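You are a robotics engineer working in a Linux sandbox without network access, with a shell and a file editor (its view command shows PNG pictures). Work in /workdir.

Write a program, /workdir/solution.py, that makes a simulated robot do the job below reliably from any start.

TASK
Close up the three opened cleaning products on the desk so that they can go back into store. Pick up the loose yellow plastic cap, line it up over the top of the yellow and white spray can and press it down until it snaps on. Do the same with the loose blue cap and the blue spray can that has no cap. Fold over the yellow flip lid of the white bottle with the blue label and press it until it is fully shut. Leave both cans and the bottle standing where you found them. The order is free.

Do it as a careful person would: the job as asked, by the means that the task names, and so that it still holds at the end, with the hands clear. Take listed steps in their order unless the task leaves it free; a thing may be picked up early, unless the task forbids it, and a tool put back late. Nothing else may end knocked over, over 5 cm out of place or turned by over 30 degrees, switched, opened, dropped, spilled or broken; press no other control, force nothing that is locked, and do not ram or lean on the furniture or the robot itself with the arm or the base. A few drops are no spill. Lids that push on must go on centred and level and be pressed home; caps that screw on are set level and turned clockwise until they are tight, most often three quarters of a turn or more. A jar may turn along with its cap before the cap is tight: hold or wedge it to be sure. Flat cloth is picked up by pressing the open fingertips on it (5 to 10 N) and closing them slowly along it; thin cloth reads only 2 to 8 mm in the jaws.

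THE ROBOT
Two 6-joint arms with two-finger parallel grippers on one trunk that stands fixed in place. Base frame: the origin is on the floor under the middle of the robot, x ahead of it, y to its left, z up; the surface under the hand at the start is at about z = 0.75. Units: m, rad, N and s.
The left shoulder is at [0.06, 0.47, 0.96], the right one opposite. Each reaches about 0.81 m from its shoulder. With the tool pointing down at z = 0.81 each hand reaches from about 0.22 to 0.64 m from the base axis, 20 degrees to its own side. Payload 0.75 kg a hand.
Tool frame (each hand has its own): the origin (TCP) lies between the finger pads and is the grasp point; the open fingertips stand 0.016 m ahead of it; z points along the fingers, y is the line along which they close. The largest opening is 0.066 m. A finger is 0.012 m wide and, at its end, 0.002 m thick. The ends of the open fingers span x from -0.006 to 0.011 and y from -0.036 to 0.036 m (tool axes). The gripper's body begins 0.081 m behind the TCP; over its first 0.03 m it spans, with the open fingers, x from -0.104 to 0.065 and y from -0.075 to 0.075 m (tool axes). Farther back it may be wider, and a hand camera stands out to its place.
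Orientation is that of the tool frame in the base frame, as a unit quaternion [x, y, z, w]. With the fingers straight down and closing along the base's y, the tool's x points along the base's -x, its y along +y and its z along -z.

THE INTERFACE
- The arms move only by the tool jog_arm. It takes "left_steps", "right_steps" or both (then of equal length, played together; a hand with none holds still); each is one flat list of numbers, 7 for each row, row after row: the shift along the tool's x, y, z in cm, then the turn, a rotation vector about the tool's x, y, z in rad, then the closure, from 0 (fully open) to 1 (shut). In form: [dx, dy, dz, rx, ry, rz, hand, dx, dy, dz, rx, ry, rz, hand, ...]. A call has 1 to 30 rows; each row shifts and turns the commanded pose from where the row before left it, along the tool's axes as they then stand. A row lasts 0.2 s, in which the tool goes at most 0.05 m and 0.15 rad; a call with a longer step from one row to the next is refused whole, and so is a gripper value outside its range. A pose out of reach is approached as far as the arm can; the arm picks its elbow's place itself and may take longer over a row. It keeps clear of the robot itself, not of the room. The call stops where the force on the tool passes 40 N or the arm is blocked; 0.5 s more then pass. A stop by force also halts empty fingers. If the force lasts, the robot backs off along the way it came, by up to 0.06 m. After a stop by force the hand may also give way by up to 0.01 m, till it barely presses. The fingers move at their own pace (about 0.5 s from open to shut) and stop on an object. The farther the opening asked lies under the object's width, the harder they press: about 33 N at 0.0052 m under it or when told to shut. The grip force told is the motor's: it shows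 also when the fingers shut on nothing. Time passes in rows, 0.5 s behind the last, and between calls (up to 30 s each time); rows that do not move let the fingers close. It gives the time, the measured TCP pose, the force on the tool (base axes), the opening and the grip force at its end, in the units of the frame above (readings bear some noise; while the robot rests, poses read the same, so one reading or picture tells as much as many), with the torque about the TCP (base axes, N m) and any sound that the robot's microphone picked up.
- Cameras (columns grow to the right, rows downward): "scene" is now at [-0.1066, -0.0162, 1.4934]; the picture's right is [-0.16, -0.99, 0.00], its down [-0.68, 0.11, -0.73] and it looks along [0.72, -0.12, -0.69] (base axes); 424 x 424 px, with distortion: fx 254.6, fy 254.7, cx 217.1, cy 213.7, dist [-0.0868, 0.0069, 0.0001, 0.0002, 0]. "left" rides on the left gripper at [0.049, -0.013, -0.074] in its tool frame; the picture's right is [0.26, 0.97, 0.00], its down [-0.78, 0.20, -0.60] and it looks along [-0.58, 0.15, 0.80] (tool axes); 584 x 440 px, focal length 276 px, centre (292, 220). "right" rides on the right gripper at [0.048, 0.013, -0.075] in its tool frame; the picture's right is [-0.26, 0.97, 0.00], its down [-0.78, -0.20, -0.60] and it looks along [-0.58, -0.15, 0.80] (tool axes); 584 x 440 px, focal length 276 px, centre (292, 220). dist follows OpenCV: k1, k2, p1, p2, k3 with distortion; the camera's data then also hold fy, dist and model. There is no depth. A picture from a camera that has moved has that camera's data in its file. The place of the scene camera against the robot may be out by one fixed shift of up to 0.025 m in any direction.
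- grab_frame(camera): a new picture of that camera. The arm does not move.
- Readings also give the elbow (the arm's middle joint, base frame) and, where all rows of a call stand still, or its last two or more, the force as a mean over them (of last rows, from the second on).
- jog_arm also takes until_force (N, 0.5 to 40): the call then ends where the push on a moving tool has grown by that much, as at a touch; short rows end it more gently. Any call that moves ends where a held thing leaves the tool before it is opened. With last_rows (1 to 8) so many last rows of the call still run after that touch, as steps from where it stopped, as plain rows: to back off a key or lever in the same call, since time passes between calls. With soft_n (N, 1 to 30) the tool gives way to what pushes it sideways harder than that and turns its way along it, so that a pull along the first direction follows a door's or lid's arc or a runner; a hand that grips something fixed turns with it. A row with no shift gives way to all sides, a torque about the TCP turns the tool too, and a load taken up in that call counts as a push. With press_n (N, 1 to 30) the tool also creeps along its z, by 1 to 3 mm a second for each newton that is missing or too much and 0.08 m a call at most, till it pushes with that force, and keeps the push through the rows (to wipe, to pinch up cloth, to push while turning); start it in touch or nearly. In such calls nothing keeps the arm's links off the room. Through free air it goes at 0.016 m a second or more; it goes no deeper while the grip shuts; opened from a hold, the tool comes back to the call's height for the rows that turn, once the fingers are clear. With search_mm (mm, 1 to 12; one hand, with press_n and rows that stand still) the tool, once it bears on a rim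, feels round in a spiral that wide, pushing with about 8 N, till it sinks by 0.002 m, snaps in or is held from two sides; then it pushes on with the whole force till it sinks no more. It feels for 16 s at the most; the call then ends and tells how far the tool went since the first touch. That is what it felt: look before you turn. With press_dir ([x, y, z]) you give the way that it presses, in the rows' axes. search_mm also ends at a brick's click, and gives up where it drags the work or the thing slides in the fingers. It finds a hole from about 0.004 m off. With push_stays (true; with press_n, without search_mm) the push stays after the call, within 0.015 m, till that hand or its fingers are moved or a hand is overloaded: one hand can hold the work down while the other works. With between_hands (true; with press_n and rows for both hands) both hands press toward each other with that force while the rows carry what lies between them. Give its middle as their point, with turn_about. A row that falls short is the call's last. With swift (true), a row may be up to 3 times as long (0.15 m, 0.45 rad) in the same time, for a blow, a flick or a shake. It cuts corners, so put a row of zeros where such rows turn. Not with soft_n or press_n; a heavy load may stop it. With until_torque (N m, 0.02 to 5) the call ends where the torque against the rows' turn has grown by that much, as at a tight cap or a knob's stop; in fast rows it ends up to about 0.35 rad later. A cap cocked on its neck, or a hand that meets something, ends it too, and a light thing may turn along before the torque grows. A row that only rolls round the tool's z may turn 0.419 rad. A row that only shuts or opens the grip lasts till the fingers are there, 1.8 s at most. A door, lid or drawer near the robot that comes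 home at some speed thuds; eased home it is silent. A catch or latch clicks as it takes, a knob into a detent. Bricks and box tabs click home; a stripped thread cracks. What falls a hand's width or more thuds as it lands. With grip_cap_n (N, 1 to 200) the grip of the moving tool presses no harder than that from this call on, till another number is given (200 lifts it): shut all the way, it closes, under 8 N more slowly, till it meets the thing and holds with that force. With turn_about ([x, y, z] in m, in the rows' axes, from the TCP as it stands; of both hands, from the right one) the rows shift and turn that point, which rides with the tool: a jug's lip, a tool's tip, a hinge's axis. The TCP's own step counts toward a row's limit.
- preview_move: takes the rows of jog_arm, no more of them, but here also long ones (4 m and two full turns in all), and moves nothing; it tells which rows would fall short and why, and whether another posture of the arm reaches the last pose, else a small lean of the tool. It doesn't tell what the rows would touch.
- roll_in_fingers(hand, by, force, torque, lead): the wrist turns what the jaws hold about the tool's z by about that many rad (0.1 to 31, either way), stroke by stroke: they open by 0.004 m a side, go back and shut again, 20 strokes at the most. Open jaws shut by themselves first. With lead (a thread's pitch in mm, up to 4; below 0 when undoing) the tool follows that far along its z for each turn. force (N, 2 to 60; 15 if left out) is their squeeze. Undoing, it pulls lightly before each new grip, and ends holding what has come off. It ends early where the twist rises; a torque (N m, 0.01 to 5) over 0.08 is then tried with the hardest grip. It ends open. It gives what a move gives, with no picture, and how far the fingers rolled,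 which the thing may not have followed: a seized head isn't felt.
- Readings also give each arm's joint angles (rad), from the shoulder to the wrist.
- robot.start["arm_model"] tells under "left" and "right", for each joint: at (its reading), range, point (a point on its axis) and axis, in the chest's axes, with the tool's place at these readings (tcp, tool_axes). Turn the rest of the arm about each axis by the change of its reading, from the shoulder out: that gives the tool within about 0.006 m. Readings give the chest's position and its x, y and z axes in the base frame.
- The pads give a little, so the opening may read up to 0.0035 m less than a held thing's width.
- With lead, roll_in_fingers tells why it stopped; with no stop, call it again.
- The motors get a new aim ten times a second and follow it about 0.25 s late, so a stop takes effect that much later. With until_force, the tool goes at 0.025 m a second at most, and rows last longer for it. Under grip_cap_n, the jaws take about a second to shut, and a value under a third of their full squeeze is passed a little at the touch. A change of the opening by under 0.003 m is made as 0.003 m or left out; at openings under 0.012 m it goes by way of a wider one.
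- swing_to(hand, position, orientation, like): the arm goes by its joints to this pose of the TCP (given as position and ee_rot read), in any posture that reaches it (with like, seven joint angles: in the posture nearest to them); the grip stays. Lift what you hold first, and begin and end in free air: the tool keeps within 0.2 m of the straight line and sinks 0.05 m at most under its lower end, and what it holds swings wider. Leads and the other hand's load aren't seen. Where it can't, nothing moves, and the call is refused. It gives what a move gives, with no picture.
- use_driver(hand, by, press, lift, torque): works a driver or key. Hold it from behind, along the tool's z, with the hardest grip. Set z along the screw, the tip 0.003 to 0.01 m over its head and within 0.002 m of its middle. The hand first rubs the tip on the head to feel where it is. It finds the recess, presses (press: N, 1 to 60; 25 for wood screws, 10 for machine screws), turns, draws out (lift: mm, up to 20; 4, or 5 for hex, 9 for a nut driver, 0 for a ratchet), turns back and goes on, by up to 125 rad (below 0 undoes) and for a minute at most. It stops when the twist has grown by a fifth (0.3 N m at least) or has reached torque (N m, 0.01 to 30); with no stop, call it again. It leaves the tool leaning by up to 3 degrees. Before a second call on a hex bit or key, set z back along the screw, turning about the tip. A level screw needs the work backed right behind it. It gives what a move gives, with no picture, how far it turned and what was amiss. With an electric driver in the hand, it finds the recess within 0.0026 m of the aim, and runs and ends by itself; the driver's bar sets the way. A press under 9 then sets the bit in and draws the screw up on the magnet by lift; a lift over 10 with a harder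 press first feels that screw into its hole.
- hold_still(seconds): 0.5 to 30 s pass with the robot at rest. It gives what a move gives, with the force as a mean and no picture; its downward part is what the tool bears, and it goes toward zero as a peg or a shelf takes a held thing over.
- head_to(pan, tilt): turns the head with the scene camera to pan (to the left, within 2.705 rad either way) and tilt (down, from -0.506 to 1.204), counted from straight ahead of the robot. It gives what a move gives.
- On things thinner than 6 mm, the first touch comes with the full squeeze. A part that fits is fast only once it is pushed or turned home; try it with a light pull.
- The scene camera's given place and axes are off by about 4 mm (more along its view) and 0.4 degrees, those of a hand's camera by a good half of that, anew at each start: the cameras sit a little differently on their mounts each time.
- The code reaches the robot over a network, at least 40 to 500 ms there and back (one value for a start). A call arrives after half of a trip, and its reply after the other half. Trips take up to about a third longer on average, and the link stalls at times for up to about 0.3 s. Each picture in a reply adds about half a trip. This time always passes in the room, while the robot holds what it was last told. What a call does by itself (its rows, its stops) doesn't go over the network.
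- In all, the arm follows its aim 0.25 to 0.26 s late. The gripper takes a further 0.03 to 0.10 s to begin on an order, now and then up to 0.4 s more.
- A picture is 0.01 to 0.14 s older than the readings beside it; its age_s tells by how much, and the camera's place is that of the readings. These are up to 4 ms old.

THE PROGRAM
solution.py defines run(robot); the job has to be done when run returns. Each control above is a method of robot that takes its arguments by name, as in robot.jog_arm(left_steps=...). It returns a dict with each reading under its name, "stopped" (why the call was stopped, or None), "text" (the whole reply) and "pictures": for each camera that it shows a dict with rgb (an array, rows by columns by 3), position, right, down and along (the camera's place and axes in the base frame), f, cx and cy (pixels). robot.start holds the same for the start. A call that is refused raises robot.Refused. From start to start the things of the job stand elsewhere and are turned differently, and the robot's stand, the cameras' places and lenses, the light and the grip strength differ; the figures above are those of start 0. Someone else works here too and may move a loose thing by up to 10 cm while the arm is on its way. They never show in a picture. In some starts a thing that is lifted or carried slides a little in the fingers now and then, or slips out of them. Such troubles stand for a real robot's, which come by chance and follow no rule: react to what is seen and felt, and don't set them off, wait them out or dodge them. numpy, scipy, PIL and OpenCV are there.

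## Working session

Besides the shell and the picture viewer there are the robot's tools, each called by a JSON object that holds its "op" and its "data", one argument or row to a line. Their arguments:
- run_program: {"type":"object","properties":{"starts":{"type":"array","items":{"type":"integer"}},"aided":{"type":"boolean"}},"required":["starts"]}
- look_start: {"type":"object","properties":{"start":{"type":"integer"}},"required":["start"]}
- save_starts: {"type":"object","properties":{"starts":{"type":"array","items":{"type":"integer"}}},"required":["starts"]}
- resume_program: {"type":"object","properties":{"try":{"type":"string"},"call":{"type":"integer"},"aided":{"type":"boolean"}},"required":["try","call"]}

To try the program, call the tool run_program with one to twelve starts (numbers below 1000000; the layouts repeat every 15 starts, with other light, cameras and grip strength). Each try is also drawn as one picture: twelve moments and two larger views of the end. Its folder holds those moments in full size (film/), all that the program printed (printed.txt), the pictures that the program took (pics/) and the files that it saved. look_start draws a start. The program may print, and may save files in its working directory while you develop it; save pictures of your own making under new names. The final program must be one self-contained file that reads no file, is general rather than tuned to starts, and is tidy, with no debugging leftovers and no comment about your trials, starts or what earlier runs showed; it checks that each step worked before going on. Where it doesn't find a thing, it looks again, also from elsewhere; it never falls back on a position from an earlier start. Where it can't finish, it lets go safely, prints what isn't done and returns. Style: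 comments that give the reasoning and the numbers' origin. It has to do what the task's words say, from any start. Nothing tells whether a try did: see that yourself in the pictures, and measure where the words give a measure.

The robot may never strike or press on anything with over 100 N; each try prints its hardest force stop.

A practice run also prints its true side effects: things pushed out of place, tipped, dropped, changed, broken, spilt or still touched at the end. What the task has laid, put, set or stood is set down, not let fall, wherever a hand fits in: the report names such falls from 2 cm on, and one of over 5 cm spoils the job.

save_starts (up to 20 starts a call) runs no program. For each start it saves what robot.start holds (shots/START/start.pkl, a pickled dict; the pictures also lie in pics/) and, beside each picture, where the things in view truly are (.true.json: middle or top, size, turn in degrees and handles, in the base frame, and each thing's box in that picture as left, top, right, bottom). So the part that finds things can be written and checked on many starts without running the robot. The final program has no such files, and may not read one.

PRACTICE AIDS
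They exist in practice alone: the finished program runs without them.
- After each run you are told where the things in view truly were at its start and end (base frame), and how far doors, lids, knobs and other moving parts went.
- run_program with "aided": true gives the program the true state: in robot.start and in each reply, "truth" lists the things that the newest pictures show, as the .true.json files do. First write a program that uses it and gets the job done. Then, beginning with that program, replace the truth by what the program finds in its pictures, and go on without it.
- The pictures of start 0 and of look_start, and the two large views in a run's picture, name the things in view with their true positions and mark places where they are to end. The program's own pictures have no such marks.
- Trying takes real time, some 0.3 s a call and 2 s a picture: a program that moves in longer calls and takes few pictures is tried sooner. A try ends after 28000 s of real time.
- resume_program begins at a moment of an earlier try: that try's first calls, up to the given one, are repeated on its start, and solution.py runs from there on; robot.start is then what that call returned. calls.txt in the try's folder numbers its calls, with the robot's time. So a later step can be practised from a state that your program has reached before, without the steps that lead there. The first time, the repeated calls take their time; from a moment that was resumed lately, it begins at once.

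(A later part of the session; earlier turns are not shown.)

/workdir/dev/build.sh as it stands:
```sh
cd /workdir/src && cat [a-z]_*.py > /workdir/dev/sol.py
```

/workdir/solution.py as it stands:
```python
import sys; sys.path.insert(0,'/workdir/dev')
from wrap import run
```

```bash
cd /workdir; cat src/d_world.py
```

```text
# --------------------------------------------------------------------------------- the world

class Thing:
    """A can or a cap.  Its state is a shift and a turn from `base`, in the frame of `holder`."""

    def __init__(self, name, shape, slot, paint=None):
        self.name, self.shape, self.slot = name, shape, slot
        self.paint = paint      # the colour that fills the whole outline, if one does
        self.holder = None      # "desk", a hand's name or another thing; None while not found
        self.base = frame()

    def parts(self, pose, states):
        """The solids whose outlines are fitted, with their poses."""
        return [(self.shape, pose)]

    def bulk(self, pose, states):
        """The solids that hide what lies behind."""
        return self.parts(pose, states)


class Bottle(Thing):
    """Told by its yellow collar and lid.  The last number of its state is the lid's angle."""

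    def parts(self, pose, states):
        lid = about(Y, states[:, self.slot][:, 6], HINGE) @ frame(shift=-HINGE[0] * X)
        return [(COLLAR, pose), (LID, pose @ lid)]

    def bulk(self, pose, states):
        return self.parts(pose, states) + [(BOTTLE_BODY, pose)]


class Sight:
    """A thing's outline in a picture, for each of a stack of states."""

    def __init__(self, world, picture, thing, states):
        camera, pose = world.camera(picture, states), world.pose(thing, states)
        parts = [(shape, inverse(camera) @ part) for shape, part in thing.parts(pose, states)]
        strokes, covered, inward = [], [], []
        for shape, part in parts:
            ends = [apply(part, end) for end in shape.outline(place(inverse(part)))]
            strokes.append([picture.project(end) for end in ends])
            inward.append(strokes[-1][0].mean(axis=1, keepdims=True) - strokes[-1][0])
            # Where the solids of one thing overlap, there is no edge to be seen.
            covered.append(np.zeros(ends[0].shape[:2], bool))
            for other, at in parts:
                if other is not shape:
                    covered[-1] |= other.in_line(place(inverse(at)), apply(inverse(at), ends[0]))
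        first, last = np.concatenate(strokes, axis=2)
        self.colours = np.concatenate([shape.colour for shape, _ in parts])
        self.sides = np.concatenate([shape.side for shape, _ in parts])
        self.lengths = length(last - first) * STROKE + 1e-9
        self.normals = (last - first)[..., ::-1] * [-STROKE, STROKE] / self.lengths[..., None]
        self.pixels = (first + last) / 2 + states[:, None, world.slots["halo"]] * self.normals
        self.covered, self.inward, self.paint = np.hstack(covered), np.hstack(inward), thing.paint
        self.distance = length((place(pose) - place(camera))[:, None, :2])
        # A stroke counts by the length it stands for, but no more than a usual one.
        self.weights = np.minimum(self.lengths / self.lengths.mean(axis=1, keepdims=True), 1)

    def shown(self, picture, screen):
        """Which strokes are in view.  A hand's camera may have the black robot behind a thing as
        well as before it, so there this is judged inside the outline."""
        probes = self.pixels + (1.5 if picture.camera == "scene" else -4) * self.normals
        return ~self.covered & (screen[picture.lookup(probes)] > self.distance)

    def filled(self, picture):
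        """For each stroke, how far (0 to 1) the thing's paint shows just inside it."""
        if self.paint is None:
            return np.ones(self.weights.shape)
        # Two places are tried, since glare washes the colour out here and there.
        tints = [picture.tints[self.paint][picture.lookup(self.pixels + share * self.inward)]
                 for share in (0.1, 0.35)]
        return np.clip(np.maximum(*tints) / 0.2 - 0.9, 0, 1)


class Belief:
    """A Gaussian over the state."""

    def __init__(self, mean, covariance):
        self.mean, self.covariance = mean, covariance

    def root(self):
        values, vectors = np.linalg.eigh(self.covariance)
        return vectors * np.sqrt(np.maximum(values, 0))

    def widened(self, slot, sigmas):
        extra = np.zeros(len(self.mean))
        extra[slot] = np.square(sigmas)
        return Belief(self.mean, self.covariance + np.diag(extra))

    def restarted(self, slot, values, sigmas):
        mean, covariance = self.mean.copy(), self.covariance.copy()
        mean[slot] = values
        covariance[slot] = covariance[:, slot] = 0
        return Belief(mean, covariance).widened(slot, sigmas)

    def given(self, slopes, targets):
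        """The belief after measuring slopes @ state = targets with unit noise, and its misfit
        (minus twice the log of the evidence)."""
        root = self.root()
        slopes, errors = slopes @ root, targets - slopes @ self.mean
        firmness = np.eye(len(root)) + slopes.T @ slopes
        step = np.linalg.solve(firmness, slopes.T @ errors)
        misfit = errors @ (errors - slopes @ step) + np.linalg.slogdet(firmness)[1]
        return Belief(self.mean + root @ step, root @ np.linalg.solve(firmness, root.T)), misfit


class World:
    """What is believed about the robot's errors and the things' places, and its upkeep."""

    # One sigma of what is unknown at first, from the robot's data: the hands lie 2 to 6 degrees
    # from their readings, nearly all of it in the wrist; the cameras sit some 4 mm and 0.4 degrees
    # off, the scene camera up to 25 mm more.  Mounts are a turn and a shift in the camera's axes.
    JOINTS = np.radians([1.0, 0.6, 0.6, 2.3, 2.3, 3.0])
    HAND_MOUNT = [0.004] * 3 + [0.002, 0.002, 0.005]
    SCENE_MOUNT = [0.006] * 3 + [0.012] * 3
    SLACK = [0.002] * 3 + [0.0006] * 3   # what changes from picture to picture, such as sag
    HALO = 0.3                           # blur makes all outlines look this much fatter or thinner
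    DRIFT = 0.0015                       # the joints' offsets change a little with the posture
    CREEP = [0.0003] * 3 + [0.006] * 3 + [0]   # and a held cap gives a little in the pads
    MOVED = [0.05, 0.05, 0, 0, 0, 0.3, 0]   # someone may shift a thing by 0.1 m
    SLID = [0.005] * 3 + [0.15] * 3 + [0]
    SEATED = [0, 0, CAP_SEAT, 0, 0, 0, 0], [0.001, 0.001, 0.002, 0.02, 0.02, 0, 0]
    PERCHED = [0, 0, CAP_SEAT + 0.004, 0, 0, 0, 0], [0.003, 0.003, 0.005, 0.12, 0.12, 0, 0]

    def __init__(self, start):
        sigmas, self.slots = [], {}

        def add(name, values):
            self.slots[name] = slice(len(sigmas), len(sigmas) + len(values))
            sigmas.extend(values)
            return self.slots[name]

        self.chains, self.mounts, self.fingers = {}, {}, {}
        for side in ("left", "right"):
            self.chains[side] = Chain(start["arm_model"][side], np.array(start["chest position"]))
            self.mounts[side] = (inverse(read_pose(start, side))
                                 @ Picture(side, start["pictures"][side]).pose)
            add(side, self.JOINTS)
            add(side + " mount", self.HAND_MOUNT)
        add("scene mount", self.SCENE_MOUNT)
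        add("slack", self.SLACK)
        add("halo", [self.HALO])
        add("desk", [0.008])
        slot = add("fingers", [0] * 7)
        for side in self.chains:
            self.fingers[side] = Thing("fingers", Fingertips(), slot)
            self.fingers[side].holder = side
        self.cans, self.caps = {}, {}
        for colour, word in ((YELLOW, "yellow"), (BLUE, "blue")):
            self.cans[colour] = Thing(word + " can", can_shape(colour), add(word + " can", [0] * 7))
            self.caps[colour] = Thing(word + " cap", cap_shape(colour), add(word + " cap", [0] * 7),
                                      colour)
        self.bottle = Bottle("bottle", BOTTLE_BODY, add("bottle", [0] * 7), YELLOW)
        self.things = [*self.cans.values(), self.bottle, *self.caps.values()]
        self.belief = Belief(np.zeros(len(sigmas)), np.diag(np.square(sigmas)))
        self.readings = {side: chain.joints(read_pose(start, side))
                         for side, chain in self.chains.items()}
        self.random = np.random.default_rng(0)
        self.reports = [] #DEV

    # Poses, for a stack of states.

    def tool(self, side, states):
        return self.chains[side].tool(self.readings[side] + states[..., self.slots[side]])

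    def camera(self, picture, states):
        side = picture.camera
        pose = picture.pose if side == "scene" else self.tool(side, states) @ self.mounts[side]
        error = states[:, self.slots[side + " mount"]] + states[:, self.slots["slack"]]
        return pose @ frame(error[:, :3], error[:, 3:])

    def pose(self, thing, states=None):
        states = self.belief.mean if states is None else states
        if isinstance(thing.holder, Thing):
            holder = self.pose(thing.holder, states)
        elif thing.holder in self.chains:
            holder = self.tool(thing.holder, states)
        else:
            holder = frame(shift=(DESK_HEIGHT + states[..., self.slots["desk"]]) * Z)
        own = states[..., thing.slot]
        return holder @ frame(own[..., 3:6], own[..., :3]) @ thing.base

    @property
    def desk(self):
        return DESK_HEIGHT + self.belief.mean[self.slots["desk"]][0]

    def columns(self, thing):
        """Upright cylinders (middle, radius, top) that together enclose a thing."""
        states = self.belief.mean[None]
        for shape, part in thing.bulk(self.pose(thing, states), states):
            points = apply(part[0], shape.hull)
            middle = points[:, :2].mean(axis=0)
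            yield middle, length(points[:, :2] - middle).max(), points[:, 2].max()
        if thing in self.cans.values():
            yield middle, 0.01, self.desk + CAN_HEIGHT

    def put(self, thing, holder, values, sigmas, base=frame()):
        thing.holder, thing.base = holder, base
        self.belief = self.belief.restarted(thing.slot, values, sigmas)

    # Fitting.

    def screen(self, picture, thing, state):
        """For each pixel, the distance from which on it is hidden by the robot or another thing."""
        screen = np.where(picture.robot, -1, np.inf)
        if thing.holder == picture.camera:
            return screen
        camera = self.camera(picture, state[None])
        for other in self.things:
            if other.holder and other not in (thing, thing.holder):
                pose = self.pose(other, state[None])
                # Nothing can stand within 0.03 m before a thing's middle: that is ruled out too.
                behind = length((place(pose) - place(camera))[0, :2]) - 0.03
                for shape, part in other.bulk(pose, state[None]):
                    mask = picture.silhouette(shape, inverse(camera) @ part)
                    screen[mask] = np.minimum(screen[mask], behind * (other.holder != picture.camera))
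        return screen

    def search(self, picture, thing, belief, screen):
        """The state, drawn from the belief and refined, whose outline meets the most edges."""
        root = belief.root()

        def scores(draws, spread):
            sight = Sight(self, picture, thing, belief.mean + draws @ root.T)
            shown = sight.shown(picture, screen)
            strength = picture.edge_near(sight.pixels, sight.normals * sight.sides[:, None],
                                         sight.colours, spread) * sight.filled(picture)
            weights = sight.weights * np.where(sight.colours == PLAIN, 0.4, 1)
            return (weights * np.where(shown, strength, 0.3)).sum(1) / (weights.sum(1) + 1e-9)

        def noise(count):
            return self.random.normal(size=(count, len(root)))

        trial = Sight(self, picture, thing, belief.mean + noise(40) @ root.T)
        scatter = length(trial.pixels.std(axis=0)).max()
        if scatter < 3:
            return belief.mean
        spread = int(np.clip(np.median(trial.lengths.sum(axis=1)) / 60, 2, 8))
        draws = 1.3 * noise(int(np.clip(6 * (scatter / spread) ** 2, 500, 20000)))
        jitter = np.array([0.5, 2 * spread / scatter, spread / scatter / 2]).clip(0, 0.5)
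        for spread in (spread, spread, max(spread // 2, 1), 1, 1):
            merit = np.concatenate([scores(some, spread)
                                    for some in np.array_split(draws, len(draws) // 500)])
            best = draws[np.argsort(-merit)[:30]]
            draws = np.vstack([best] + [np.tile(best, (8, 1)) + size * noise(240) for size in jitter])
            jitter = jitter * 0.6
        return belief.mean + root @ best[0]

    def lock(self, picture, thing, belief, screen, least=0.3):
        """Fit the outline to the picture's edges.  Gives the linear measurement that they make and
        the share of the outline that they bear out; that is 0 if the fit is poor or less than the
        share `least` is in view."""
        state = self.search(picture, thing, belief, screen)
        nudges = np.vstack([np.zeros(len(state)), 1e-5 * np.eye(len(state))])
        for reach in (6, 4, 3, 2, 2):
            sight = Sight(self, picture, thing, state + nudges)
            pixels, normals = sight.pixels[0], sight.normals[0]
            edges, strength = picture.find_edges(pixels, normals, sight.colours * sight.sides, reach)
            shown = sight.weights[0] * sight.shown(picture, screen)[0]
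            gaps = ((edges - sight.pixels) * normals).sum(axis=-1)
            slopes = (gaps[0] - gaps[1:]).T / 1e-5
            # Neighbouring strokes err alike, so each counts as good to 1 px only.
            weights = np.sqrt(shown * strength / (1 + (3 * gaps[0] / reach) ** 2))
            measurement = weights[:, None] * slopes, weights * (gaps[0] + slopes @ state)
            state = belief.given(*measurement)[0].mean
        borne = shown * (abs(gaps[0]) < 1.2) * (strength > 0.3)
        tinted = sight.colours != PLAIN
        self.report = dict(sight=sight, borne=borne, shown=shown, edges=edges, gaps=gaps[0], state=state, #DEV
                           seen=shown.sum() / sight.weights[0].sum(), #DEV
                           good=borne[tinted].sum() / (shown[tinted].sum() + 1e-9), #DEV
                           fill=shown @ sight.filled(picture)[0] / (shown.sum() + 1e-9), #DEV
                           all=borne.sum() / (shown.sum() + 1e-9)) #DEV
        self.reports.append([thing.name, False, self.report]) #DEV
        if (shown.sum() > least * sight.weights[0].sum() and borne.sum() > 0.62 * shown.sum()
                and shown @ sight.filled(picture)[0] > 0.55 * shown.sum()
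                and borne[tinted].sum() >= max(0.35 * shown[tinted].sum(), 20 * least * tinted.any())):
            self.reports[-1][1] = True #DEV
            return measurement, borne.sum() / sight.weights[0].sum()
        # A further search should not end on this spot again.
        for shape, part in thing.parts(self.pose(thing, state[None]), state[None]):
            screen[picture.silhouette(shape, inverse(self.camera(picture, state[None])) @ part)] = -1
        return measurement, 0

    def loosened(self, belief, thing):
        """The belief if the thing has been shifted on the desk or has slid in the fingers."""
        return belief.widened(thing.slot, self.MOVED if thing.holder == "desk" else self.SLID)

    def observe(self, picture, wanted=()):
        """Learn from a picture; gives the things that it shows.  The wanted ones are also looked
        for where they may have got to unnoticed."""
        prior = self.belief.restarted(self.slots["slack"], 0, self.SLACK)
        prior = prior.restarted(self.slots["halo"], 0, self.HALO)
        if picture.camera in self.chains:
            tool = picture.pose @ inverse(self.mounts[picture.camera])
            self.readings[picture.camera] = self.chains[picture.camera].joints(tool)
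            prior = prior.widened(self.slots[picture.camera], self.DRIFT)
        for thing in self.things:
            if thing.holder in self.chains:
                prior = prior.widened(thing.slot, self.CREEP)
        belief, seen = prior, {}
        self.reports = [] #DEV
        for thing in [*wanted, *(t for t in self.things if t.holder and t not in wanted)]:
            screen = self.screen(picture, thing, belief.mean)
            # A small piece of outline convinces only where the thing was expected.
            guesses = [(belief, screen.copy(), 0.1 if thing in wanted else 0.3)]
            guesses += [(self.loosened(belief, thing), screen, 0.3)] * 2 * (thing in wanted)
            for guess, screen, least in guesses:
                measurement, merit = self.lock(picture, thing, guess, screen, least)
                if merit:
                    seen[thing], belief = measurement, guess.given(*measurement)[0]
                    break
        if seen:
            # A thing counts as moved if that explains the picture far (e to the 5) better.
            measurement = [np.concatenate(column) for column in zip(*seen.values())]
            while True:
                self.belief, misfit = prior.given(*measurement)
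                others = {thing: self.loosened(prior, thing).given(*measurement)[1] for thing in seen}
                moved = min(others, key=others.get)
                if others[moved] > misfit - 10:
                    break
                prior = self.loosened(prior, moved)
                self.reports.append((moved.name + " moved", True, None)) #DEV
        return list(seen)

    def pixels(self, picture, x, y, height):
        """Where the picture has these places over the desk, and whether that is inside it."""
        points = np.stack(np.broadcast_arrays(x, y, self.desk + height), axis=-1)
        pixels = picture.project(apply(inverse(self.camera(picture, self.belief.mean[None])), points))
        return pixels, ((pixels > 0) & (pixels < picture.size)).all(axis=-1)

    def patches(self, picture, colour, height):
        """Places over the desk at which, at this height, the picture shows 2 cm2 of a colour."""
        x, y = np.mgrid[0.08:0.76:0.005, -0.75:0.75:0.005]
        pixels, inside = self.pixels(picture, x, y, height)
        mask = inside & (picture.tints[colour][picture.lookup(pixels)] > 0.35)
        count, labels = cv2.connectedComponents(mask.astype(np.uint8))
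        patches = [labels == k for k in range(1, count)]
        return [(x[patch].mean(), y[patch].mean()) for patch in patches if patch.sum() >= 8]

    def guesses(self, picture, thing):
        """Where to look for a thing whose place is not known: holder, state and its sigmas."""
        if thing is self.bottle:
            # The hinge may be on any side.  An opened lid stands a little past upright.
            return [("desk", [*spot, 0, 0, 0, yaw, angle], [0.02, 0.02, 0, 0, 0, 1, 0.3])
                    for spot in self.patches(picture, YELLOW, HINGE[2] + 0.008)
                    for yaw, angle in ((0, 1.9), (2.1, 1.9), (-2.1, 1.9), (0, 0.5))]
        if thing.paint is None:
            # A can may show its white back, so all that the arms reach is searched, piece by piece.
            x, y = np.mgrid[0.28:0.6:0.24, -0.48:0.5:0.24]
            inside = self.pixels(picture, x, y, 0.1)[1]
            return [("desk", [*spot, 0, 0, 0, 0, 0], [0.08, 0.08, 0, 0, 0, 0, 0])
                    for spot in zip(x[inside], y[inside])]
        can = self.cans[thing.paint]
        return [("desk", [*spot, 0, 0, 0, 0, 0], [0.02, 0.02, 0, 0, 0, 0, 0])
                for spot in self.patches(picture, thing.paint, thing.shape.top / 2)
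                ] + [(can, *self.PERCHED)] * bool(can.holder)

    def discover(self, picture):
        """Look for the things whose place is not known.  Each gets the best of its guesses.  The
        clear cases go first, so that a half-hidden thing is not taken for another."""
        for bar in (0.8, 0):
            for thing in [thing for thing in self.things if not thing.holder]:
                prior, best = self.belief, (bar, None, self.belief)
                for holder, *guess in self.guesses(picture, thing):
                    self.belief = prior
                    self.put(thing, holder, *guess)
                    screen = self.screen(picture, thing, self.belief.mean)
                    measurement, merit = self.lock(picture, thing, self.belief, screen)
                    if merit > best[0]:
                        best = merit, holder, self.belief.given(*measurement)[0]
                _, thing.holder, self.belief = best

    def gauge(self, picture):
        """Learn the mount of a hand's camera from the open fingertips; tells whether it could."""
        belief = self.belief.restarted(self.slots["slack"], 0, 0)
        fingers = self.fingers[picture.camera]
        measurement, merit = self.lock(picture, fingers, belief, np.full(picture.robot.shape, np.inf))
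        if merit:
            self.belief = belief.given(*measurement)[0]
        return merit > 0


DESK_HEIGHT = 0.75   # as told; the filter refines it


def read_pose(reply, side):
    return frame(Rotation.from_quat(reply[side + "_ee_rot"]).as_rotvec(), reply[side + "_position"])
```

```bash
cd /workdir; cat src/e_arm.py
```

```text
# ------------------------------------------------------------------------------------ motion

class Snag(Exception):
    """A step did not work out; the job looks at how things stand and tries again."""


def box_points(low, high):
    axes = [np.linspace(a, b, int((b - a) / 0.015) + 2) for a, b in zip(low, high)]
    return np.stack(np.meshgrid(*axes), axis=-1).reshape(-1, 3)


def hand_points():
    """Points that fill the open hand, in the tool frame (its data sheet, and pictures of it)."""
    finger = [box_points((x0, 0.033, z), (x1, y1, z))
              for z, x0, x1, y1 in ((0.016, -0.006, 0.011, 0.036), (-0.005, -0.012, 0.014, 0.046),
                                    (-0.028, -0.022, 0.020, 0.054), (-0.05, -0.033, 0.026, 0.06),
                                    (-0.065, -0.03, 0.026, 0.06))]
    half = np.vstack(finger + [
        box_points((-0.036, 0, -0.102), (0.026, 0.076, -0.078)),    # rail
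        box_points((-0.118, 0, -0.142), (-0.036, 0.022, -0.098)),   # block ahead of it
        box_points((0.026, 0, -0.098), (0.065, 0.032, -0.074)),     # camera
        box_points((-0.045, 0.03, -0.24), (0.045, 0.04, -0.11))])   # wrist
    return np.vstack([half, half * [1, -1, 1]])


HAND = hand_points()
DECK_EDGE, DECK_TOP = 0.18, 0.83   # the robot's own deck overhangs the desk up to here
CRUISE = 0.32    # TCP height over the desk at which a held cap clears 0.26 m tall things
OPEN, SHUT = 0.0, 1.0


class Arm:
    """Moves one arm to poses in the corrected frame."""

    # Friction leaves each joint behind its aim by about this angle, whichever way it last went.
    FRICTION = np.array([0.003, 0.014, 0.008, 0.003, 0.003, 0.003])
    # Smaller errors are left alone.  The wrist's joints stick, then jump by some 0.01 rad.
    PLAY = np.array([0.001, 0.001, 0.001, 0.009, 0.009, 0.012])

    def __init__(self, robot, world, side):
        self.robot, self.world, self.side, self.chain = robot, world, side, world.chains[side]
        self.reply = robot.start
        self.aim = read_pose(robot.start, side)   # rows count from the commanded pose
        self.way = np.zeros(6)
        self.closure = OPEN
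        self.heard = ""

    @property
    def pose(self):
        return self.world.tool(self.side, self.world.belief.mean)

    @property
    def offsets(self):
        return self.world.belief.mean[self.world.slots[self.side]]

    @property
    def width(self):
        return self.reply[self.side + "_grip_width"]

    @property
    def lead(self):
        """By how much the joints' aim lies off them beyond friction: the effect of the load."""
        return (self.chain.joints(self.aim) - self.world.readings[self.side]
                - self.way * self.FRICTION)

    def joints_for(self, pose):
        return self.chain.joints(pose) - self.offsets

    def leeway(self, pose):
        return self.chain.leeway(self.joints_for(pose))

    def drawn_in(self, pose):
        """The pose, shifted level towards the shoulder if it lies out of reach."""
        upper, fore, hand = self.chain.links
        wrist = place(pose) - hand * pose[..., :3, 2] - self.chain.shoulder
        limit = np.sqrt(np.maximum((0.98 * (upper + fore)) ** 2 - wrist[..., 2:] ** 2, 0.01))
        return shifted(pose, wrist * (X + Y) * np.minimum(limit / length(wrist[..., None, :2]) - 1, 0))

    def note(self, reply):
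        self.reply = reply
        self.heard += str(reply.get("heard", ""))
        self.world.readings[self.side] = self.chain.joints(read_pose(reply, self.side))

    def send(self, aims):
        """Command these poses, a row each (more where the robot's limit of a row asks for it)."""
        rows, reached, last = [], [], self.aim
        for aim in aims:
            step = inverse(last) @ aim
            count = int(max(length(place(step)) / 0.048, length(turn_of(step)) / 0.145)) + 1
            turn = turn_of(step) / count
            for k in range(count):
                rows.append([*100 * place(step) / count @ frame(k * turn)[:3, :3], *turn, self.closure])
                reached.append(last @ frame((k + 1) * turn, (k + 1) * place(step) / count))
            last = aim
        for first in range(0, len(rows), 30):
            try:
                reply = self.robot.jog_arm(**{self.side + "_steps": np.ravel(rows[first:first + 30]).tolist()})
            except self.robot.Refused as refusal:
                raise Snag(f"the {self.side} arm refused a move: {refusal}") from refusal
            self.note(reply)
            self.aim = reached[first:first + 30][-1]
            trouble = reply["stopped"] or next((key for key in reply if "out of reach" in key), None)
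            if trouble:
                self.aim, self.way = read_pose(reply, self.side), np.zeros(6)
                raise Snag(f"the {self.side} arm stopped: {trouble}")

    def follow(self, path, lead=None):
        """Go through these joint angles, each joint aimed ahead by its friction."""
        lead = self.lead if lead is None else lead
        at, aims = self.world.readings[self.side].copy(), []
        for k, q in enumerate(path):
            moves = (abs(q - at) > self.PLAY) | (np.sign(q - at) == self.way)
            self.way[moves], at[moves] = np.sign(q - at)[moves], q[moves]
            aims.append(self.chain.tool(at + lead + self.way * self.FRICTION))
        self.send(aims)

    def slide(self, *poses, step=0.03):
        """Go along straight lines through the poses."""
        path, start = [], self.pose
        for pose in poses:
            turn, shift = turn_of(pose @ inverse(start)), place(pose) - place(start)
            count = int(max(length(shift) / step, length(turn) / 0.1)) + 1
            for share in np.arange(1, count + 1) / count:
                between = frame(share * turn) @ start
                between[:3, 3] = place(start) + share * shift
                path.append(self.joints_for(self.drawn_in(between)))
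            start = pose
        if self.chain.leeway(np.array(path)).min() < -0.1:
            raise Snag(f"the {self.side} arm cannot go that way")
        self.follow(path)

    def overhead(self, pose):
        return shifted(pose, max(self.world.desk + CRUISE - place(pose)[2], 0) * Z)

    def travel(self, pose):
        """Up to cruising height, across by the joints and straight down to the pose."""
        if min(place(self.pose)[2], place(pose)[2]) > self.world.desk + 0.265 and length(
                place(self.pose) - place(pose)) < 0.2 and length(turn_of(pose @ inverse(self.pose))) < 0.7:
            return self.slide(pose)
        if place(self.pose)[2] < self.world.desk + CRUISE - 0.02:
            self.slide(self.overhead(self.pose))
        start, end = self.world.readings[self.side], self.joints_for(self.drawn_in(self.overhead(pose)))
        count = int(abs(end - start).max() / 0.08) + 1
        # Eased at both ends, so that a held cap is not shaken.
        shares = 0.5 - 0.5 * np.cos(np.pi * np.arange(1, count + 1) / count)
        self.follow(start + shares[:, None] * (end - start))
        if place(pose)[2] < self.world.desk + CRUISE - 0.005:
            self.slide(pose)

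    def nudge(self, pose):
        """One small correction.  The first three joints make up for a wrist that is left alone."""
        now = self.world.readings[self.side]
        change = self.joints_for(pose) - now
        change[3:] *= abs(change[3:]) > self.PLAY[3:]
        spots = place(self.chain.tool(now + self.offsets + change + 1e-4 * np.eye(4, 6, -1)))
        change[:3] += np.linalg.solve((spots[1:] - spots[0]).T / 1e-4, place(pose) - spots[0])
        self.follow([now + change])

    def settle(self, pose, tolerance=0.001):
        """Correct until the TCP is within the tolerance across, twice that in height."""
        for _ in range(6):
            error = place(pose) - place(self.pose)
            if (length(error * [1, 1, 0.5]) < tolerance
                    and length(turn_of(pose @ inverse(self.pose))) < 20 * tolerance):
                return
            self.nudge(pose)

    def grip(self, closure):
        self.closure = closure
        self.send([self.aim] * 3)

    def press(self, target, sound, depth):
        """Push straight down in small steps until the sound is heard, then ease off.  The soft
        joints make 1 to 3 N of each millimetre that the aim lies beyond the hand; the hand would
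        drift sideways under that load, so each step also steers back over the target.  It gives
        up at `depth` beyond, or at 30 N, the most that a push fit asks for."""
        lead, self.heard = self.lead, ""
        for _ in range(30):
            self.nudge(shifted(target, (place(self.pose)[2] - 0.003 - place(target)[2]) * Z))
            now = self.world.readings[self.side]
            beyond = place(self.chain.tool(now) - self.chain.tool(now + self.lead - lead))[2]
            debug("press", self, target, beyond) #DEV
            if (sound in self.heard or beyond > depth or self.reply[self.side + "_force"][2] > 30
                    or place(self.pose)[2] < place(target)[2] - 0.012):
                break
        self.follow([self.world.readings[self.side]], lead)
        return sound in self.heard
```

```bash
cd /workdir; sed -n 1,280p src/f_job.py
```

```text
# ----------------------------------------------------------------------------------- the job

GRIP_HEIGHT = 0.032   # of the TCP over a cap's rim: the pads hold its upper two thirds
HOVER = CAN_HEIGHT + 0.018   # height of a carried cap's rim as it passes over the spray button
LINE_UP = CAP_SEAT + 0.015   # there the rim still has 8 mm of play round the can's dome
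FINGERTIP = np.array([0.008, 0.033, 0.016])   # the lowest corner of an open, leaning finger
RUN_UP = 0.45         # the finger starts this far behind the lid: 13 mm at its edge
YAWS = np.radians(np.arange(-180, 180, 15))
LEANS = np.radians(np.arange(0, 55, 5))
BEST_LEAN = 0.26      # the camera sees the work well and its housing stays clear of the desk
ATTEMPTS = 7


def debug(*args): #DEV
    pass #DEV


def yaw_of(pose):
    return np.arctan2(-pose[0, 1], pose[1, 1])


def lean_of(pose):
    return np.arccos(np.clip(-pose[2, 2], -1, 1))


def lean_cost(lean):
    """Beyond 30 degrees, what lies under the hand goes out of its camera's view."""
    return 3 * abs(lean - BEST_LEAN) + (max(lean - 0.5, 0) / 0.15) ** 2


def push_point(angle):
    """Where a fingertip holds the lid at this angle, from the hinge in the bottle's axes.

    A lid that is short of upright is pushed on its top, 29 mm from the hinge.  One that leans back
    bears on the finger's pad with its edge.  There the finger rises faster than the edge does:
    friction then helps to turn the lid, whereas it could jam it and tip the bottle otherwise."""
    if angle < np.pi / 2:
        return about(Y, angle)[:3, :3] @ [-0.029, 0, LID.top]
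    edge = about(Y, angle)[:3, :3] @ [-2 * LID.radius, 0, LID.top]
    return np.array([edge[0], 0, max(0.029 - 0.028 * (angle - np.pi / 2), 0.015)])


class Job:
    def __init__(self, robot):
        self.robot = robot
        self.world = World(robot.start)
        self.arms = {side: Arm(robot, self.world, side) for side in ("left", "right")}
        self.gauged = set()    # the hands whose camera has been checked against its fingers
        self.snapped = set()   # the caps that were heard to snap on
        self.homes = []        # where caps have stood: the only spots known to be free of clutter
        self.surveys = 0

    def spot(self, thing):
        return place(self.world.pose(thing))

    def held(self, arm):
        return [cap for cap in self.world.caps.values() if cap.holder == arm.side]

    def check_hold(self, arm):
        for cap in self.held(arm):
            if arm.width < 1.6 * cap.shape.radius:
                cap.holder = None
                raise Snag(f"the {cap.name} has slipped from the fingers")

    def park(self, arm):
        """High up beside its own shoulder: clear of the desk, the other arm and the head's view."""
        outward = np.sign(arm.chain.shoulder[1])
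        point = arm.chain.shoulder + [0.22, 0.05 * outward, 0.17]
        if length(place(arm.pose) - point) > 0.05:
            arm.travel(hand_pose(point, 0.2 * outward, lean_of(arm.pose) if self.held(arm) else 0.2))

    def make_way(self, arm):
        for other in self.arms.values():
            if other is not arm:
                self.park(other)

    # Looking.

    def picture(self, camera):
        return Picture(camera, self.robot.grab_frame(camera=camera)["pictures"][camera])

    def look(self, arm, *wanted):
        """Take a picture with the hand's camera; tells whether it shows all the wanted things."""
        self.check_hold(arm)
        wanted = (*self.held(arm), *wanted)
        picture = self.picture(arm.side)
        if arm.side not in self.gauged and arm.closure == OPEN and self.world.gauge(picture):
            self.gauged.add(arm.side)
            debug("gauged", arm.side, self.world.belief.mean[self.world.slots[arm.side + " mount"]] * 1000) #DEV
        seen = self.world.observe(picture, wanted)
        debug("look", self, arm, wanted) #DEV
        return all(thing in seen for thing in wanted)

    def viewpoints(self, arm, point, yaw, lean=BEST_LEAN, height=CRUISE):
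        """Up to three poses at a height over the desk from which the camera sees a point."""
        # Lines of sight in the tool frame: between the open fingers, or past a held cap.
        sights = [(-0.25, 0.55, 1), (-0.25, -0.55, 1)] if self.held(arm) else [(-0.45, 0, 1)]
        poses = []
        for turn in (0, 0.7, -0.7, 1.4, -1.4, 2.2, -2.2):
            for sight in sights:
                pose = hand_pose((self.world.desk + height) * Z, yaw + turn, lean)
                camera, ray = place(pose @ self.world.mounts[arm.side]), pose[:3, :3] @ sight
                pose = arm.drawn_in(shifted(pose, point - camera - ray * (point - camera)[2] / ray[2]))
                # Further back stands the robot's mast.
                if arm.leeway(pose) > 0.05 and place(pose)[0] > 0.1:
                    poses.append(pose)
        return poses[:3]

    def inspect(self, arm, things, level, *view):
        """Look at things, from further sides if need be, aiming at a level over the first one's
        foot.  If they do not show, the last one counts as lost."""
        for pose in self.viewpoints(arm, self.spot(things[0]) + level * Z, *view):
            arm.travel(pose)
            if self.look(arm, *things):
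                return
        things[-1].holder = None
        raise Snag(f"the {things[-1].name} is not where it should be")

    def survey(self, *needed):
        """Find what is needed and not yet found: with the head, and failing that with the hands."""
        def search(camera):
            picture = self.picture(camera)
            self.world.observe(picture)
            self.world.discover(picture)
            debug("survey", self, camera) #DEV
            return all(thing.holder for thing in needed)

        def with_head():
            for arm in self.arms.values():
                self.park(arm)
            for pan, tilt in ((0, 0.85), (0.4, 1.0), (-0.4, 1.0)):
                self.robot.head_to(pan=pan, tilt=tilt)
                if search("scene"):
                    return True

        def with_hands():
            for arm in self.arms.values():
                self.make_way(arm)
                # Looking back, a hand also sees the strip that the deck hides from the head.
                for x, y, yaw in ((0.24, 0.1, np.pi), (0.24, 0.35, np.pi), (0.48, 0.25, 0)):
                    point = [x, y * np.sign(arm.chain.shoulder[1]), self.world.desk]
                    for pose in self.viewpoints(arm, point, yaw)[:1]:
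                        arm.travel(pose)
                        if search(arm.side):
                            return True

        if all(thing.holder for thing in needed):
            return
        # What has misled the head may do so again, so every third search starts with the hands.
        self.surveys += 1
        if not any(way() for way in [with_head, with_hands][::-1 if self.surveys % 3 == 0 else 1]):
            raise Snag("cannot find the " + " or the ".join(t.name for t in needed if not t.holder))
        self.homes += [self.spot(cap) for cap in self.world.caps.values() if cap.holder == "desk"]

    # Planning.

    def room(self, poses, spared):
        """Distance from the hand in each pose to the desk, the deck and the things not spared."""
        points = apply(poses, HAND)
        x, z = points[..., 0], points[..., 2]
        # The desk's height is well known, so it takes 0.02 m less margin than the rest.
        gaps = [z - self.world.desk + 0.02, np.maximum(x - DECK_EDGE, z - DECK_TOP)]
        for thing in self.world.things:
            if thing.holder and thing not in spared and thing.holder not in self.arms:
                for centre, radius, top in self.world.columns(thing):
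                    gaps.append(np.maximum(length(points[..., :2] - centre) - radius, z - top))
        return np.min(gaps, axis=0).min(axis=-1)

    def cost(self, arm, poses, spared):
        """How awkward each pose is for working in; infinite if it cannot be had from above."""
        headroom = self.world.desk + CRUISE - place(poses)[:, 2:]
        column = np.array([shifted(poses, np.minimum(rise, headroom) * Z)
                           for rise in (0, 0.06, 0.13, 0.2, 0.28)])
        # The lowest 0.06 m are for lining up, so there the way has to be dead straight.
        leeway = np.minimum(arm.leeway(column[:2]).min(axis=0),
                            arm.leeway(arm.drawn_in(column)).min(axis=0) + 0.2)
        room = self.room(arm.drawn_in(column), spared).min(axis=0)
        roll = abs(arm.joints_for(poses)[:, 5])
        cost = (np.maximum(0.035 - room, 0) / 0.008) ** 2 + (np.maximum(0.5 - leeway, 0) / 0.2) ** 2
        return np.where((room > 0.003) & (leeway > 0.05), cost + 0.1 * roll, np.inf)

    def plan_carry(self, start, goal, spared):
        """The arm, the hand's lean and its two yaws for taking a cap from one point to another;
        None if neither arm can.  The cap stays level, so the lean is the same at both ends."""
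        plans = []
        for arm in self.arms.values():
            for lean in LEANS:
                costs = np.array([self.cost(arm, hand_pose(point + GRIP_HEIGHT * Z, YAWS, lean), spared[:k])
                                  for point, k in ((start, 1), (goal, 2))])
                plans.append((costs.min(axis=1).sum() + lean_cost(lean), arm, lean,
                              *YAWS[costs.argmin(axis=1)]))
        cost, *plan = min(plans, key=lambda plan: plan[0])
        debug("plan", (cost, *plan)) #DEV
        return plan if cost < np.inf else None

    def carrying(self, arm, cap, point, yaw):
        """The hand's pose that holds the cap level with the middle of its rim at the point."""
        in_hand = inverse(arm.pose) @ self.world.pose(cap)
        # The cap's axis in the tool frame tells by how much to lean and to roll.
        axis = in_hand[:3, 2]
        pose = hand_pose(NIL, yaw, np.arctan2(-axis[0], -axis[2]))
        pose = frame(np.cross(pose[..., :3, :3] @ axis, Z)) @ pose
        return shifted(pose, point - place(pose @ in_hand))

    def carrying_yaw(self, arm, cap, point, spared):
        """The best yaw for bringing the held cap to a point; None if there is none."""
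        costs = self.cost(arm, self.carrying(arm, cap, point, YAWS), spared)
        return YAWS[costs.argmin()] if costs.min() < np.inf else None

    def free_spots(self, cap):
        """Places for standing a cap, nearest first; last, one that both arms reach."""
        spots = sorted(self.homes, key=lambda spot: length(spot - self.spot(cap)))
        others = [self.spot(thing) for thing in self.world.things
                  if thing.holder == "desk" and thing is not cap]
        return [spot * (X + Y) + self.world.desk * Z for spot in [*spots, 0.28 * X]
                if all(length((spot - other)[:2]) > 0.07 for other in others)]

    # The caps.

    def pick(self, arm, cap, yaw, lean):
        def grasp(rise=0):
            return hand_pose(self.spot(cap) + (GRIP_HEIGHT + rise) * Z, yaw, lean)

        def check_plan():
            if (length(self.spot(cap) - planned) > 0.03
                    or np.isinf(self.cost(arm, grasp()[None], [cap, cap.holder]))):
                raise Snag(f"the {cap.name} is not where the plan had it")

        def check_sight():
            if not self.look(arm, cap):
                raise Snag(f"the {cap.name} is no longer before the fingers")
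            check_plan()

        planned = self.spot(cap)
        self.inspect(arm, [cap], 0.03, yaw)
        check_plan()
        # Here the fingertips are 10 mm above the cap, which has come into view again.
        arm.travel(grasp(0.045))
        check_sight()
        arm.settle(grasp(0.045), 0.002)
        arm.slide(grasp(), step=0.015)
        check_sight()
        if length(place(grasp()) - place(arm.pose)) > 0.015:
            raise Snag(f"the {cap.name} is not between the fingers")
        arm.settle(grasp())
        debug("grasp", self, arm, grasp()) #DEV
        arm.grip(SHUT)
        self.world.put(cap, arm.side, 0, [0.002] * 3 + [0.03] * 3 + [0],
                       inverse(arm.pose) @ self.world.pose(cap))
        self.check_hold(arm)

    def lift(self, arm):
        arm.slide(shifted(arm.pose, 0.04 * Z), step=0.01)
        self.look(arm)

    def release(self, arm, cap, holder, *state):
        arm.grip(OPEN)
        self.world.put(cap, holder, *state)
        arm.slide(shifted(arm.pose, 0.06 * Z), step=0.012)

    def set_down(self, arm, cap, spots):
        """Stand the held cap on the first of the spots that the arm can get at."""
        for spot in spots:
            yaw = self.carrying_yaw(arm, cap, spot, [cap])
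            if yaw is not None:
                self.make_way(arm)
                arm.travel(self.carrying(arm, cap, spot + 0.04 * Z, yaw))
                self.look(arm)
                arm.slide(self.carrying(arm, cap, spot + 0.004 * Z, yaw), step=0.008)
                arm.settle(self.carrying(arm, cap, spot + 0.001 * Z, yaw), 0.002)
                stands = [*self.spot(cap)[:2], 0, 0, 0, 0, 0], [0.004, 0.004, 0, 0, 0, 0, 0]
                return self.release(arm, cap, "desk", *stands)
        raise Snag(f"there is nowhere to put the {cap.name}")

    def fetch(self, cap, can):
        """Take the cap off the desk with an arm that also reaches the can."""
        seat = self.spot(can) + CAP_SEAT * Z
        plan = self.plan_carry(self.spot(cap), seat, [cap, can])
        if not plan:
```

```bash
cd /workdir; sed -n 281,520p src/f_job.py; cat dev/su.py dev/sm.sh dev/pl.py
```

```text
            self.relay(cap, can)
            return self.fetch(cap, can)
        arm, lean, take, give = plan
        self.make_way(arm)
        self.inspect(arm, [can], 0.12, give)
        self.pick(arm, cap, take, lean)
        self.lift(arm)

    def relay(self, cap, can):
        """Bring a cap that has got out of the can's arm's reach to where that arm can take it."""
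        for spot in self.free_spots(cap):
            plan = self.plan_carry(self.spot(cap), spot, [cap])
            if plan and self.plan_carry(spot, self.spot(can) + CAP_SEAT * Z, [cap, can]):
                arm, lean, take, _ = plan
                self.make_way(arm)
                self.pick(arm, cap, take, lean)
                self.lift(arm)
                self.set_down(arm, cap, [spot])
                raise Snag(f"the {cap.name} had to be handed over")
        cap.holder = None
        raise Snag(f"no arm can carry the {cap.name} to its can")

    def bring_over(self, arm, cap, can):
        """Carry the cap to just above the can's spray button."""
        def choose_yaw():
            yaw = self.carrying_yaw(arm, cap, self.spot(can) + CAP_SEAT * Z, [cap, can])
            # After sliding by 15 mm, the cap hangs on the last third of the pads.
            if yaw is None or place(arm.pose)[2] - self.spot(cap)[2] > GRIP_HEIGHT + 0.015:
                self.set_down(arm, cap, self.free_spots(cap))
                raise Snag(f"the {cap.name} needs a new grip")
            return yaw

        # The cap hides what lies straight ahead, so the can is first looked at from the side.
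        self.inspect(arm, [can], 0.12, choose_yaw(), lean_of(self.carrying(arm, cap, NIL, 0)))
        yaw = choose_yaw()
        # Drawn back along the fingers, the hand sees the can's shoulder under the cap's rim.
        low = self.carrying(arm, cap, self.spot(can) + LINE_UP * Z, yaw)
        back = low @ frame(shift=(HOVER - LINE_UP) / low[2, 2] * Z)
        expected = self.spot(can)
        arm.travel(back)
        arm.settle(back, 0.003)
        if not self.look(arm, can) or length(self.spot(can) - expected) > 0.02:
            raise Snag(f"the {can.name} does not show under its cap")
        above = self.carrying(arm, cap, self.spot(can) + HOVER * Z, yaw)
        arm.slide(above, step=0.012)
        arm.settle(above, 0.002)

    def press_home(self, arm, cap, can):
        """Line the cap up over the can, level, and press until it snaps on."""
        def over(height):
            return self.carrying(arm, cap, self.spot(can) + height * Z, yaw)

        yaw = yaw_of(arm.pose)
        for _ in range(3):
            arm.slide(over(LINE_UP), step=0.008)
            for _ in range(4):
                arm.settle(over(LINE_UP))
                # Little of the can may show here; then what was seen on the way has to do.
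                self.look(arm, can)
                miss = length((self.spot(cap) - self.spot(can))[:2])
                if miss > 0.015:
                    raise Snag(f"the {cap.name} cannot be lined up with its can")
                if miss < 0.002:
                    break
            arm.settle(over(LINE_UP))
            if arm.press(over(CAP_SEAT), "snap", 0.03):
                self.snapped.add(cap)
                break
            if (self.spot(cap) - self.spot(can))[2] < CAP_SEAT - 0.008:
                raise Snag(f"the {cap.name} does not bear on its can")
        self.release(arm, cap, can, *(World.SEATED if cap in self.snapped else World.PERCHED))

    def close_can(self, colour):
        cap, can = self.world.caps[colour], self.world.cans[colour]
        self.survey(can, cap)
        if cap.holder == "desk":
            self.snapped.discard(cap)
            self.fetch(cap, can)
        if cap.holder is can:
            plan = self.plan_carry(self.spot(cap), self.spot(cap), [cap, can])
            if not plan:
                raise Snag(f"no arm reaches the {cap.name}")
            arm, lean, _, yaw = plan
            self.make_way(arm)
            if cap not in self.snapped:
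                self.pick(arm, cap, yaw, lean)
                self.press_home(arm, cap, can)
        else:
            arm = self.arms[cap.holder]
            self.make_way(arm)
            self.bring_over(arm, cap, can)
            self.press_home(arm, cap, can)
            yaw = yaw_of(arm.pose)

        # The snap is the last millimetre, too little for a picture; that shows whether the cap has
        # stayed on, level and down.
        self.inspect(arm, [can, cap], 0.15, yaw, 0.55, 0.29)
        seat = self.world.belief.mean[cap.slot]
        debug("seat", self, cap in self.snapped, True, seat) #DEV
        if seat[2] > CAP_SEAT + 0.004 or length(seat[3:5]) > 0.08:
            self.snapped.discard(cap)
        if cap not in self.snapped:
            raise Snag(f"the {cap.name} has not snapped on")

    # The flip lid.

    def lid_angle(self):
        return self.world.belief.mean[self.world.bottle.slot][6]

    def expect_lid(self, angle, sigma):
        self.world.belief = self.world.belief.restarted(self.world.bottle.slot.stop - 1, angle, sigma)

    def touching(self, angle, yaw, lean):
        """The open hand, astride the bottle, with the tip of its rear finger on the lid."""
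        bottle, hand = self.world.pose(self.world.bottle), hand_pose(NIL, yaw, lean)
        rear = np.sign(hand[..., :3, 1] @ bottle[:3, 0])[..., None]
        tip = apply(bottle, [HINGE + push_point(angle)])[0]
        return shifted(hand, tip) @ frame(shift=-FINGERTIP * (X + rear * Y + Z))

    def plan_lid(self):
        """The arm, the hand's lean and its yaw for folding the lid over."""
        bottle, plans = self.world.bottle, []
        skews = np.radians([0, -10, 10, -20, 20] * 2)
        yaws = yaw_of(self.world.pose(bottle)) + np.repeat([-np.pi / 2, np.pi / 2], 5) + skews
        for arm in self.arms.values():
            for lean in LEANS:
                costs = sum(self.cost(arm, self.touching(angle, yaws, lean), [bottle])
                            for angle in (self.lid_angle() + RUN_UP, 0))
                costs += (skews / 0.2) ** 2 + lean_cost(lean)
                plans.append((costs.min(), arm, lean, yaws[costs.argmin()]))
        cost, *plan = min(plans, key=lambda plan: plan[0])
        debug("plan", (cost, *plan)) #DEV
        if np.isinf(cost):
            bottle.holder = None
            raise Snag("no arm can get behind the lid")
        return plan

    def fold_lid(self, arm, yaw, lean):
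        """Push the lid over with one finger and press it till it clicks; tells whether it did."""
        def sweep(first, last):
            arm.slide(*[self.touching(angle, yaw, lean) for angle in np.linspace(first, last, 9)], step=0.008)

        bottle, start = self.world.bottle, self.lid_angle() + RUN_UP
        arm.slide(self.touching(start, yaw, lean), step=0.012)
        arm.settle(self.touching(start, yaw, lean), 0.002)
        debug("lid", self, arm) #DEV
        if start > 1.4 + RUN_UP:
            # Up to here a lid that jams tilts the bottle by 5 degrees; it falls at about 13.
            stood = self.spot(bottle)
            sweep(start, 1.3)
            self.expect_lid(1.3, 0.3)
            seen = self.look(arm, bottle)
            debug("lid", self, arm) #DEV
            if not seen or self.lid_angle() > 1.6 or length(self.spot(bottle) - stood) > 0.008:
                arm.slide(shifted(arm.pose, 0.012 * (self.world.pose(bottle)[:3, 0] + Z)), step=0.008)
                raise Snag("the lid does not follow the finger")
            start = 1.3
        sweep(start, 0.35)
        arm.settle(self.touching(0.35, yaw, lean), 0.002)
        debug("lid", self, arm) #DEV
        clicked = arm.press(self.touching(0, yaw, lean), "click", 0.015)
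        self.expect_lid(0, 0.05 if clicked else 0.3)
        arm.slide(shifted(arm.pose, 0.05 * Z), step=0.012)
        return clicked

    def shut_lid(self):
        bottle = self.world.bottle
        self.survey(bottle)
        arm, lean, yaw = self.plan_lid()
        self.make_way(arm)
        planned = self.world.pose(bottle)
        self.inspect(arm, [bottle], 0.2, yaw, lean)
        for _ in range(2):
            change = inverse(planned) @ self.world.pose(bottle)
            if length(place(change)) > 0.05 or length(turn_of(change)) > 0.25:
                raise Snag("the bottle is not where the plan had it")
            # Close looks, from where the fingertips are still well above an upright lid.
            above = self.touching(self.lid_angle() + RUN_UP, yaw, lean)
            above[2, 3] = self.world.desk + 0.285
            arm.travel(above @ frame(shift=-0.02 * Z))
            expected = self.spot(bottle)
            if not self.look(arm, bottle):
                raise Snag("the bottle is out of sight")
        if length(self.spot(bottle) - expected) > 0.006:
            raise Snag("the bottle is not where it was a moment ago")
        clicked = self.fold_lid(arm, yaw, lean)
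        self.inspect(arm, [bottle], 0.2, yaw, 0.55, 0.28)
        debug("seat", self, clicked, True, self.world.belief.mean[bottle.slot]) #DEV
        # A lid that rests on its catch stands 8 degrees open.
        if self.lid_angle() > (0.08 if clicked else 0.03):
            raise Snag("the lid is not quite shut")

    # Carrying on after trouble.

    def attempt(self, step, attempts=ATTEMPTS):
        """Do a step, starting it anew after each snag; tells whether it got done."""
        for _ in range(attempts):
            try:
                self.take_stock()
                step()
                return True
            except Snag as snag:
                print("Trying again:", snag)
        return False

    def take_stock(self):
        """Let a fallen cap come to rest, and open a hand that has lost it."""
        reply = self.robot.hold_still(seconds=1.5)
        for arm in self.arms.values():
            arm.note(reply)
            for cap in self.held(arm):
                if arm.width < 1.6 * cap.shape.radius:
                    cap.holder = None
            if arm.closure == SHUT and not self.held(arm):
                arm.grip(OPEN)

    def let_go(self):
        for arm in self.arms.values():
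            for cap in self.held(arm):
                self.set_down(arm, cap, self.free_spots(cap))

    def withdraw(self):
        for arm in self.arms.values():
            self.park(arm)


def run(robot):
    job = Job(robot)
    # The lid comes first: standing open, it is in the hand's way over the desk.
    steps = {"the bottle's flip lid is not shut": job.shut_lid,
             "the yellow cap is not on its can": lambda: job.close_can(YELLOW),
             "the blue cap is not on its can": lambda: job.close_can(BLUE)}
    for failure, step in steps.items():
        if not job.attempt(step):
            print("Not done:", failure)
            job.attempt(job.let_go, 3)
    job.attempt(job.withdraw, 3)
import sys,glob,pickle,re,numpy as np
np.set_printoptions(linewidth=220,suppress=True,precision=0)
for d in sorted(glob.glob(f'/workdir/runs/{sys.argv[1]}_*'),key=lambda d:int(d.split('start')[-1])):
    L=pickle.load(open(d+'/log.pkl','rb')); txt=open(d+'/debug.txt').read()
    heard=[(k+1,r['heard']) for k,(n,kw,r) in enumerate(L['calls']) if r.get('heard')]
    plans=' '.join(re.sub(r'[ .]+',',',m[2]).strip(',')+m[1][0].upper()+f'({m[0]})' for m in re.findall(r'plan (\S+) (\w+) \[(.*)\]',txt))
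    moved=re.findall(r'\[(\d+) p(\d+).*?((?:\w+ )?\w+) moved',txt)
    low=min((r['all'],n,k) for k,s in enumerate(L['shots']) for n,ok,r in s.get('reports',[]) if r and ok and n in s.get('wanted',[]))
    fails=[(k,n) for k,s in enumerate(L['shots']) for n in s.get('wanted',[]) if any(n==m and not ok for m,ok,r in s['reports'])]
    seats=[l.split('seat')[1].split('polish')[0].split('fresh')[0].split('flip')[0] for l in txt.split('\n') if ' seat ' in l]
    seats=[np.array([float(x) for x in re.findall(r'-?\d+\.\d*',s)]) for s in seats]
    fz=max(float(m) for m in re.findall(r'press .*?\] beyond \S+ \[\S+ \S+ (\S+)\]',txt) or [0])
    print(d.split('start')[-1],plans,'|',','.join(h for k,h in heard),f'| Fz {fz:.0f} | low {low[0]:.2f} {low[1]} p{low[2]} | seats',' '.join(f'a{s[6]:.0f}' if s[2]<50 else f'{s[2]-164:.1f}/{np.hypot(s[3],s[4]):.1f}' for s in seats),'| moved',[f'p{p} {n}' for c,p,n in moved],'fails',fails,'tries',txt.count('Trying'),'NOT DONE'*('Not done' in txt),'CRASH'*('Traceback' in txt))
# short summary of runs: sm.sh 011
for d in /workdir/runs/$1_*; do echo "== $(basename $d)"; grep -E "plan|Trying|Not done|seat|moved|Error|Traceback|END|stopped|!! [0-9]+ None" $d/debug.txt | sed -E 's/\| [a-z]+ (can|cap) (OK|--) [0-9./]+ //g' | cut -c1-${2:-130}; done
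import sys,pickle,numpy as np,time
from sol import *
import sol
np.set_printoptions(linewidth=220,suppress=True,precision=1)
class R:
    def __init__(s,d): s.start=d
def job_for(run):
    L=pickle.load(open(f'/workdir/runs/{run}/log.pkl','rb')); j=Job(R(L['start'])); w=j.world
    s=L['shots'][5]; w.belief=s['belief']; N={t.name:t for t in w.things}
    for t,(h,b) in zip(w.things,s['holders']): t.holder=N.get(h,h); t.base=b
    return j
if __name__=='__main__':
  for run in sys.argv[1:]:
    j=job_for(run); w=j.world
    for col in (YELLOW,BLUE):
        cap,can=w.caps[col],w.cans[col]; t=time.time()
        arm,lean,take,give=j.plan_carry(j.spot(cap),j.spot(can)+CAP_SEAT*Z,[cap,can])
        out=[]
        for p,yaw,sp in ((j.spot(cap),take,[cap]),(j.spot(can)+CAP_SEAT*Z,give,[cap,can])):
            P=hand_pose(p+GRIP_HEIGHT*Z,yaw,lean); col_=np.array([shifted(P,r*Z) for r in (0,.03,.06,.1,.13)])
            out.append(f'yaw {np.degrees(yaw):.0f} room {j.room(col_,sp)*1000} leeway {arm.leeway(P):.2f}')
        print(run,cap.name,arm.side,f'lean {np.degrees(lean):.0f}',*out,f'{time.time()-t:.1f}s')
        w.put(cap,can,*World.SEATED)
```

```bash
cd /workdir; cp solution.py dev/wrapper_solution.py
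cat > dev/final.py <<'E'
import re,glob
src=''.join(open(f).read() for f in sorted(glob.glob('/workdir/src/[a-z]_*.py')))
out=''.join(l for l in src.splitlines(True) if not l.rstrip().endswith('#DEV'))
out=re.sub(r'\n{4,}','\n\n\n',out)
open('/workdir/solution.py','w').write(out)
compile(out,'solution.py','exec')
print(len(out.splitlines()),'lines; longest',max(map(len,out.splitlines())), 'debug' in out, 'report' in out)
E
python dev/final.py; sh dev/build.sh; python -m pyflakes solution.py 2>&1 | head; python -c "import pycodestyle" 
```

```text
1391 lines; longest 111 False False
python3.13: No module named pyflakesTraceback (most recent call last):
  File "<string>", line 1, in <module>
    import pycodestyle
ModuleNotFoundError: No module named 'pycodestyle'
```

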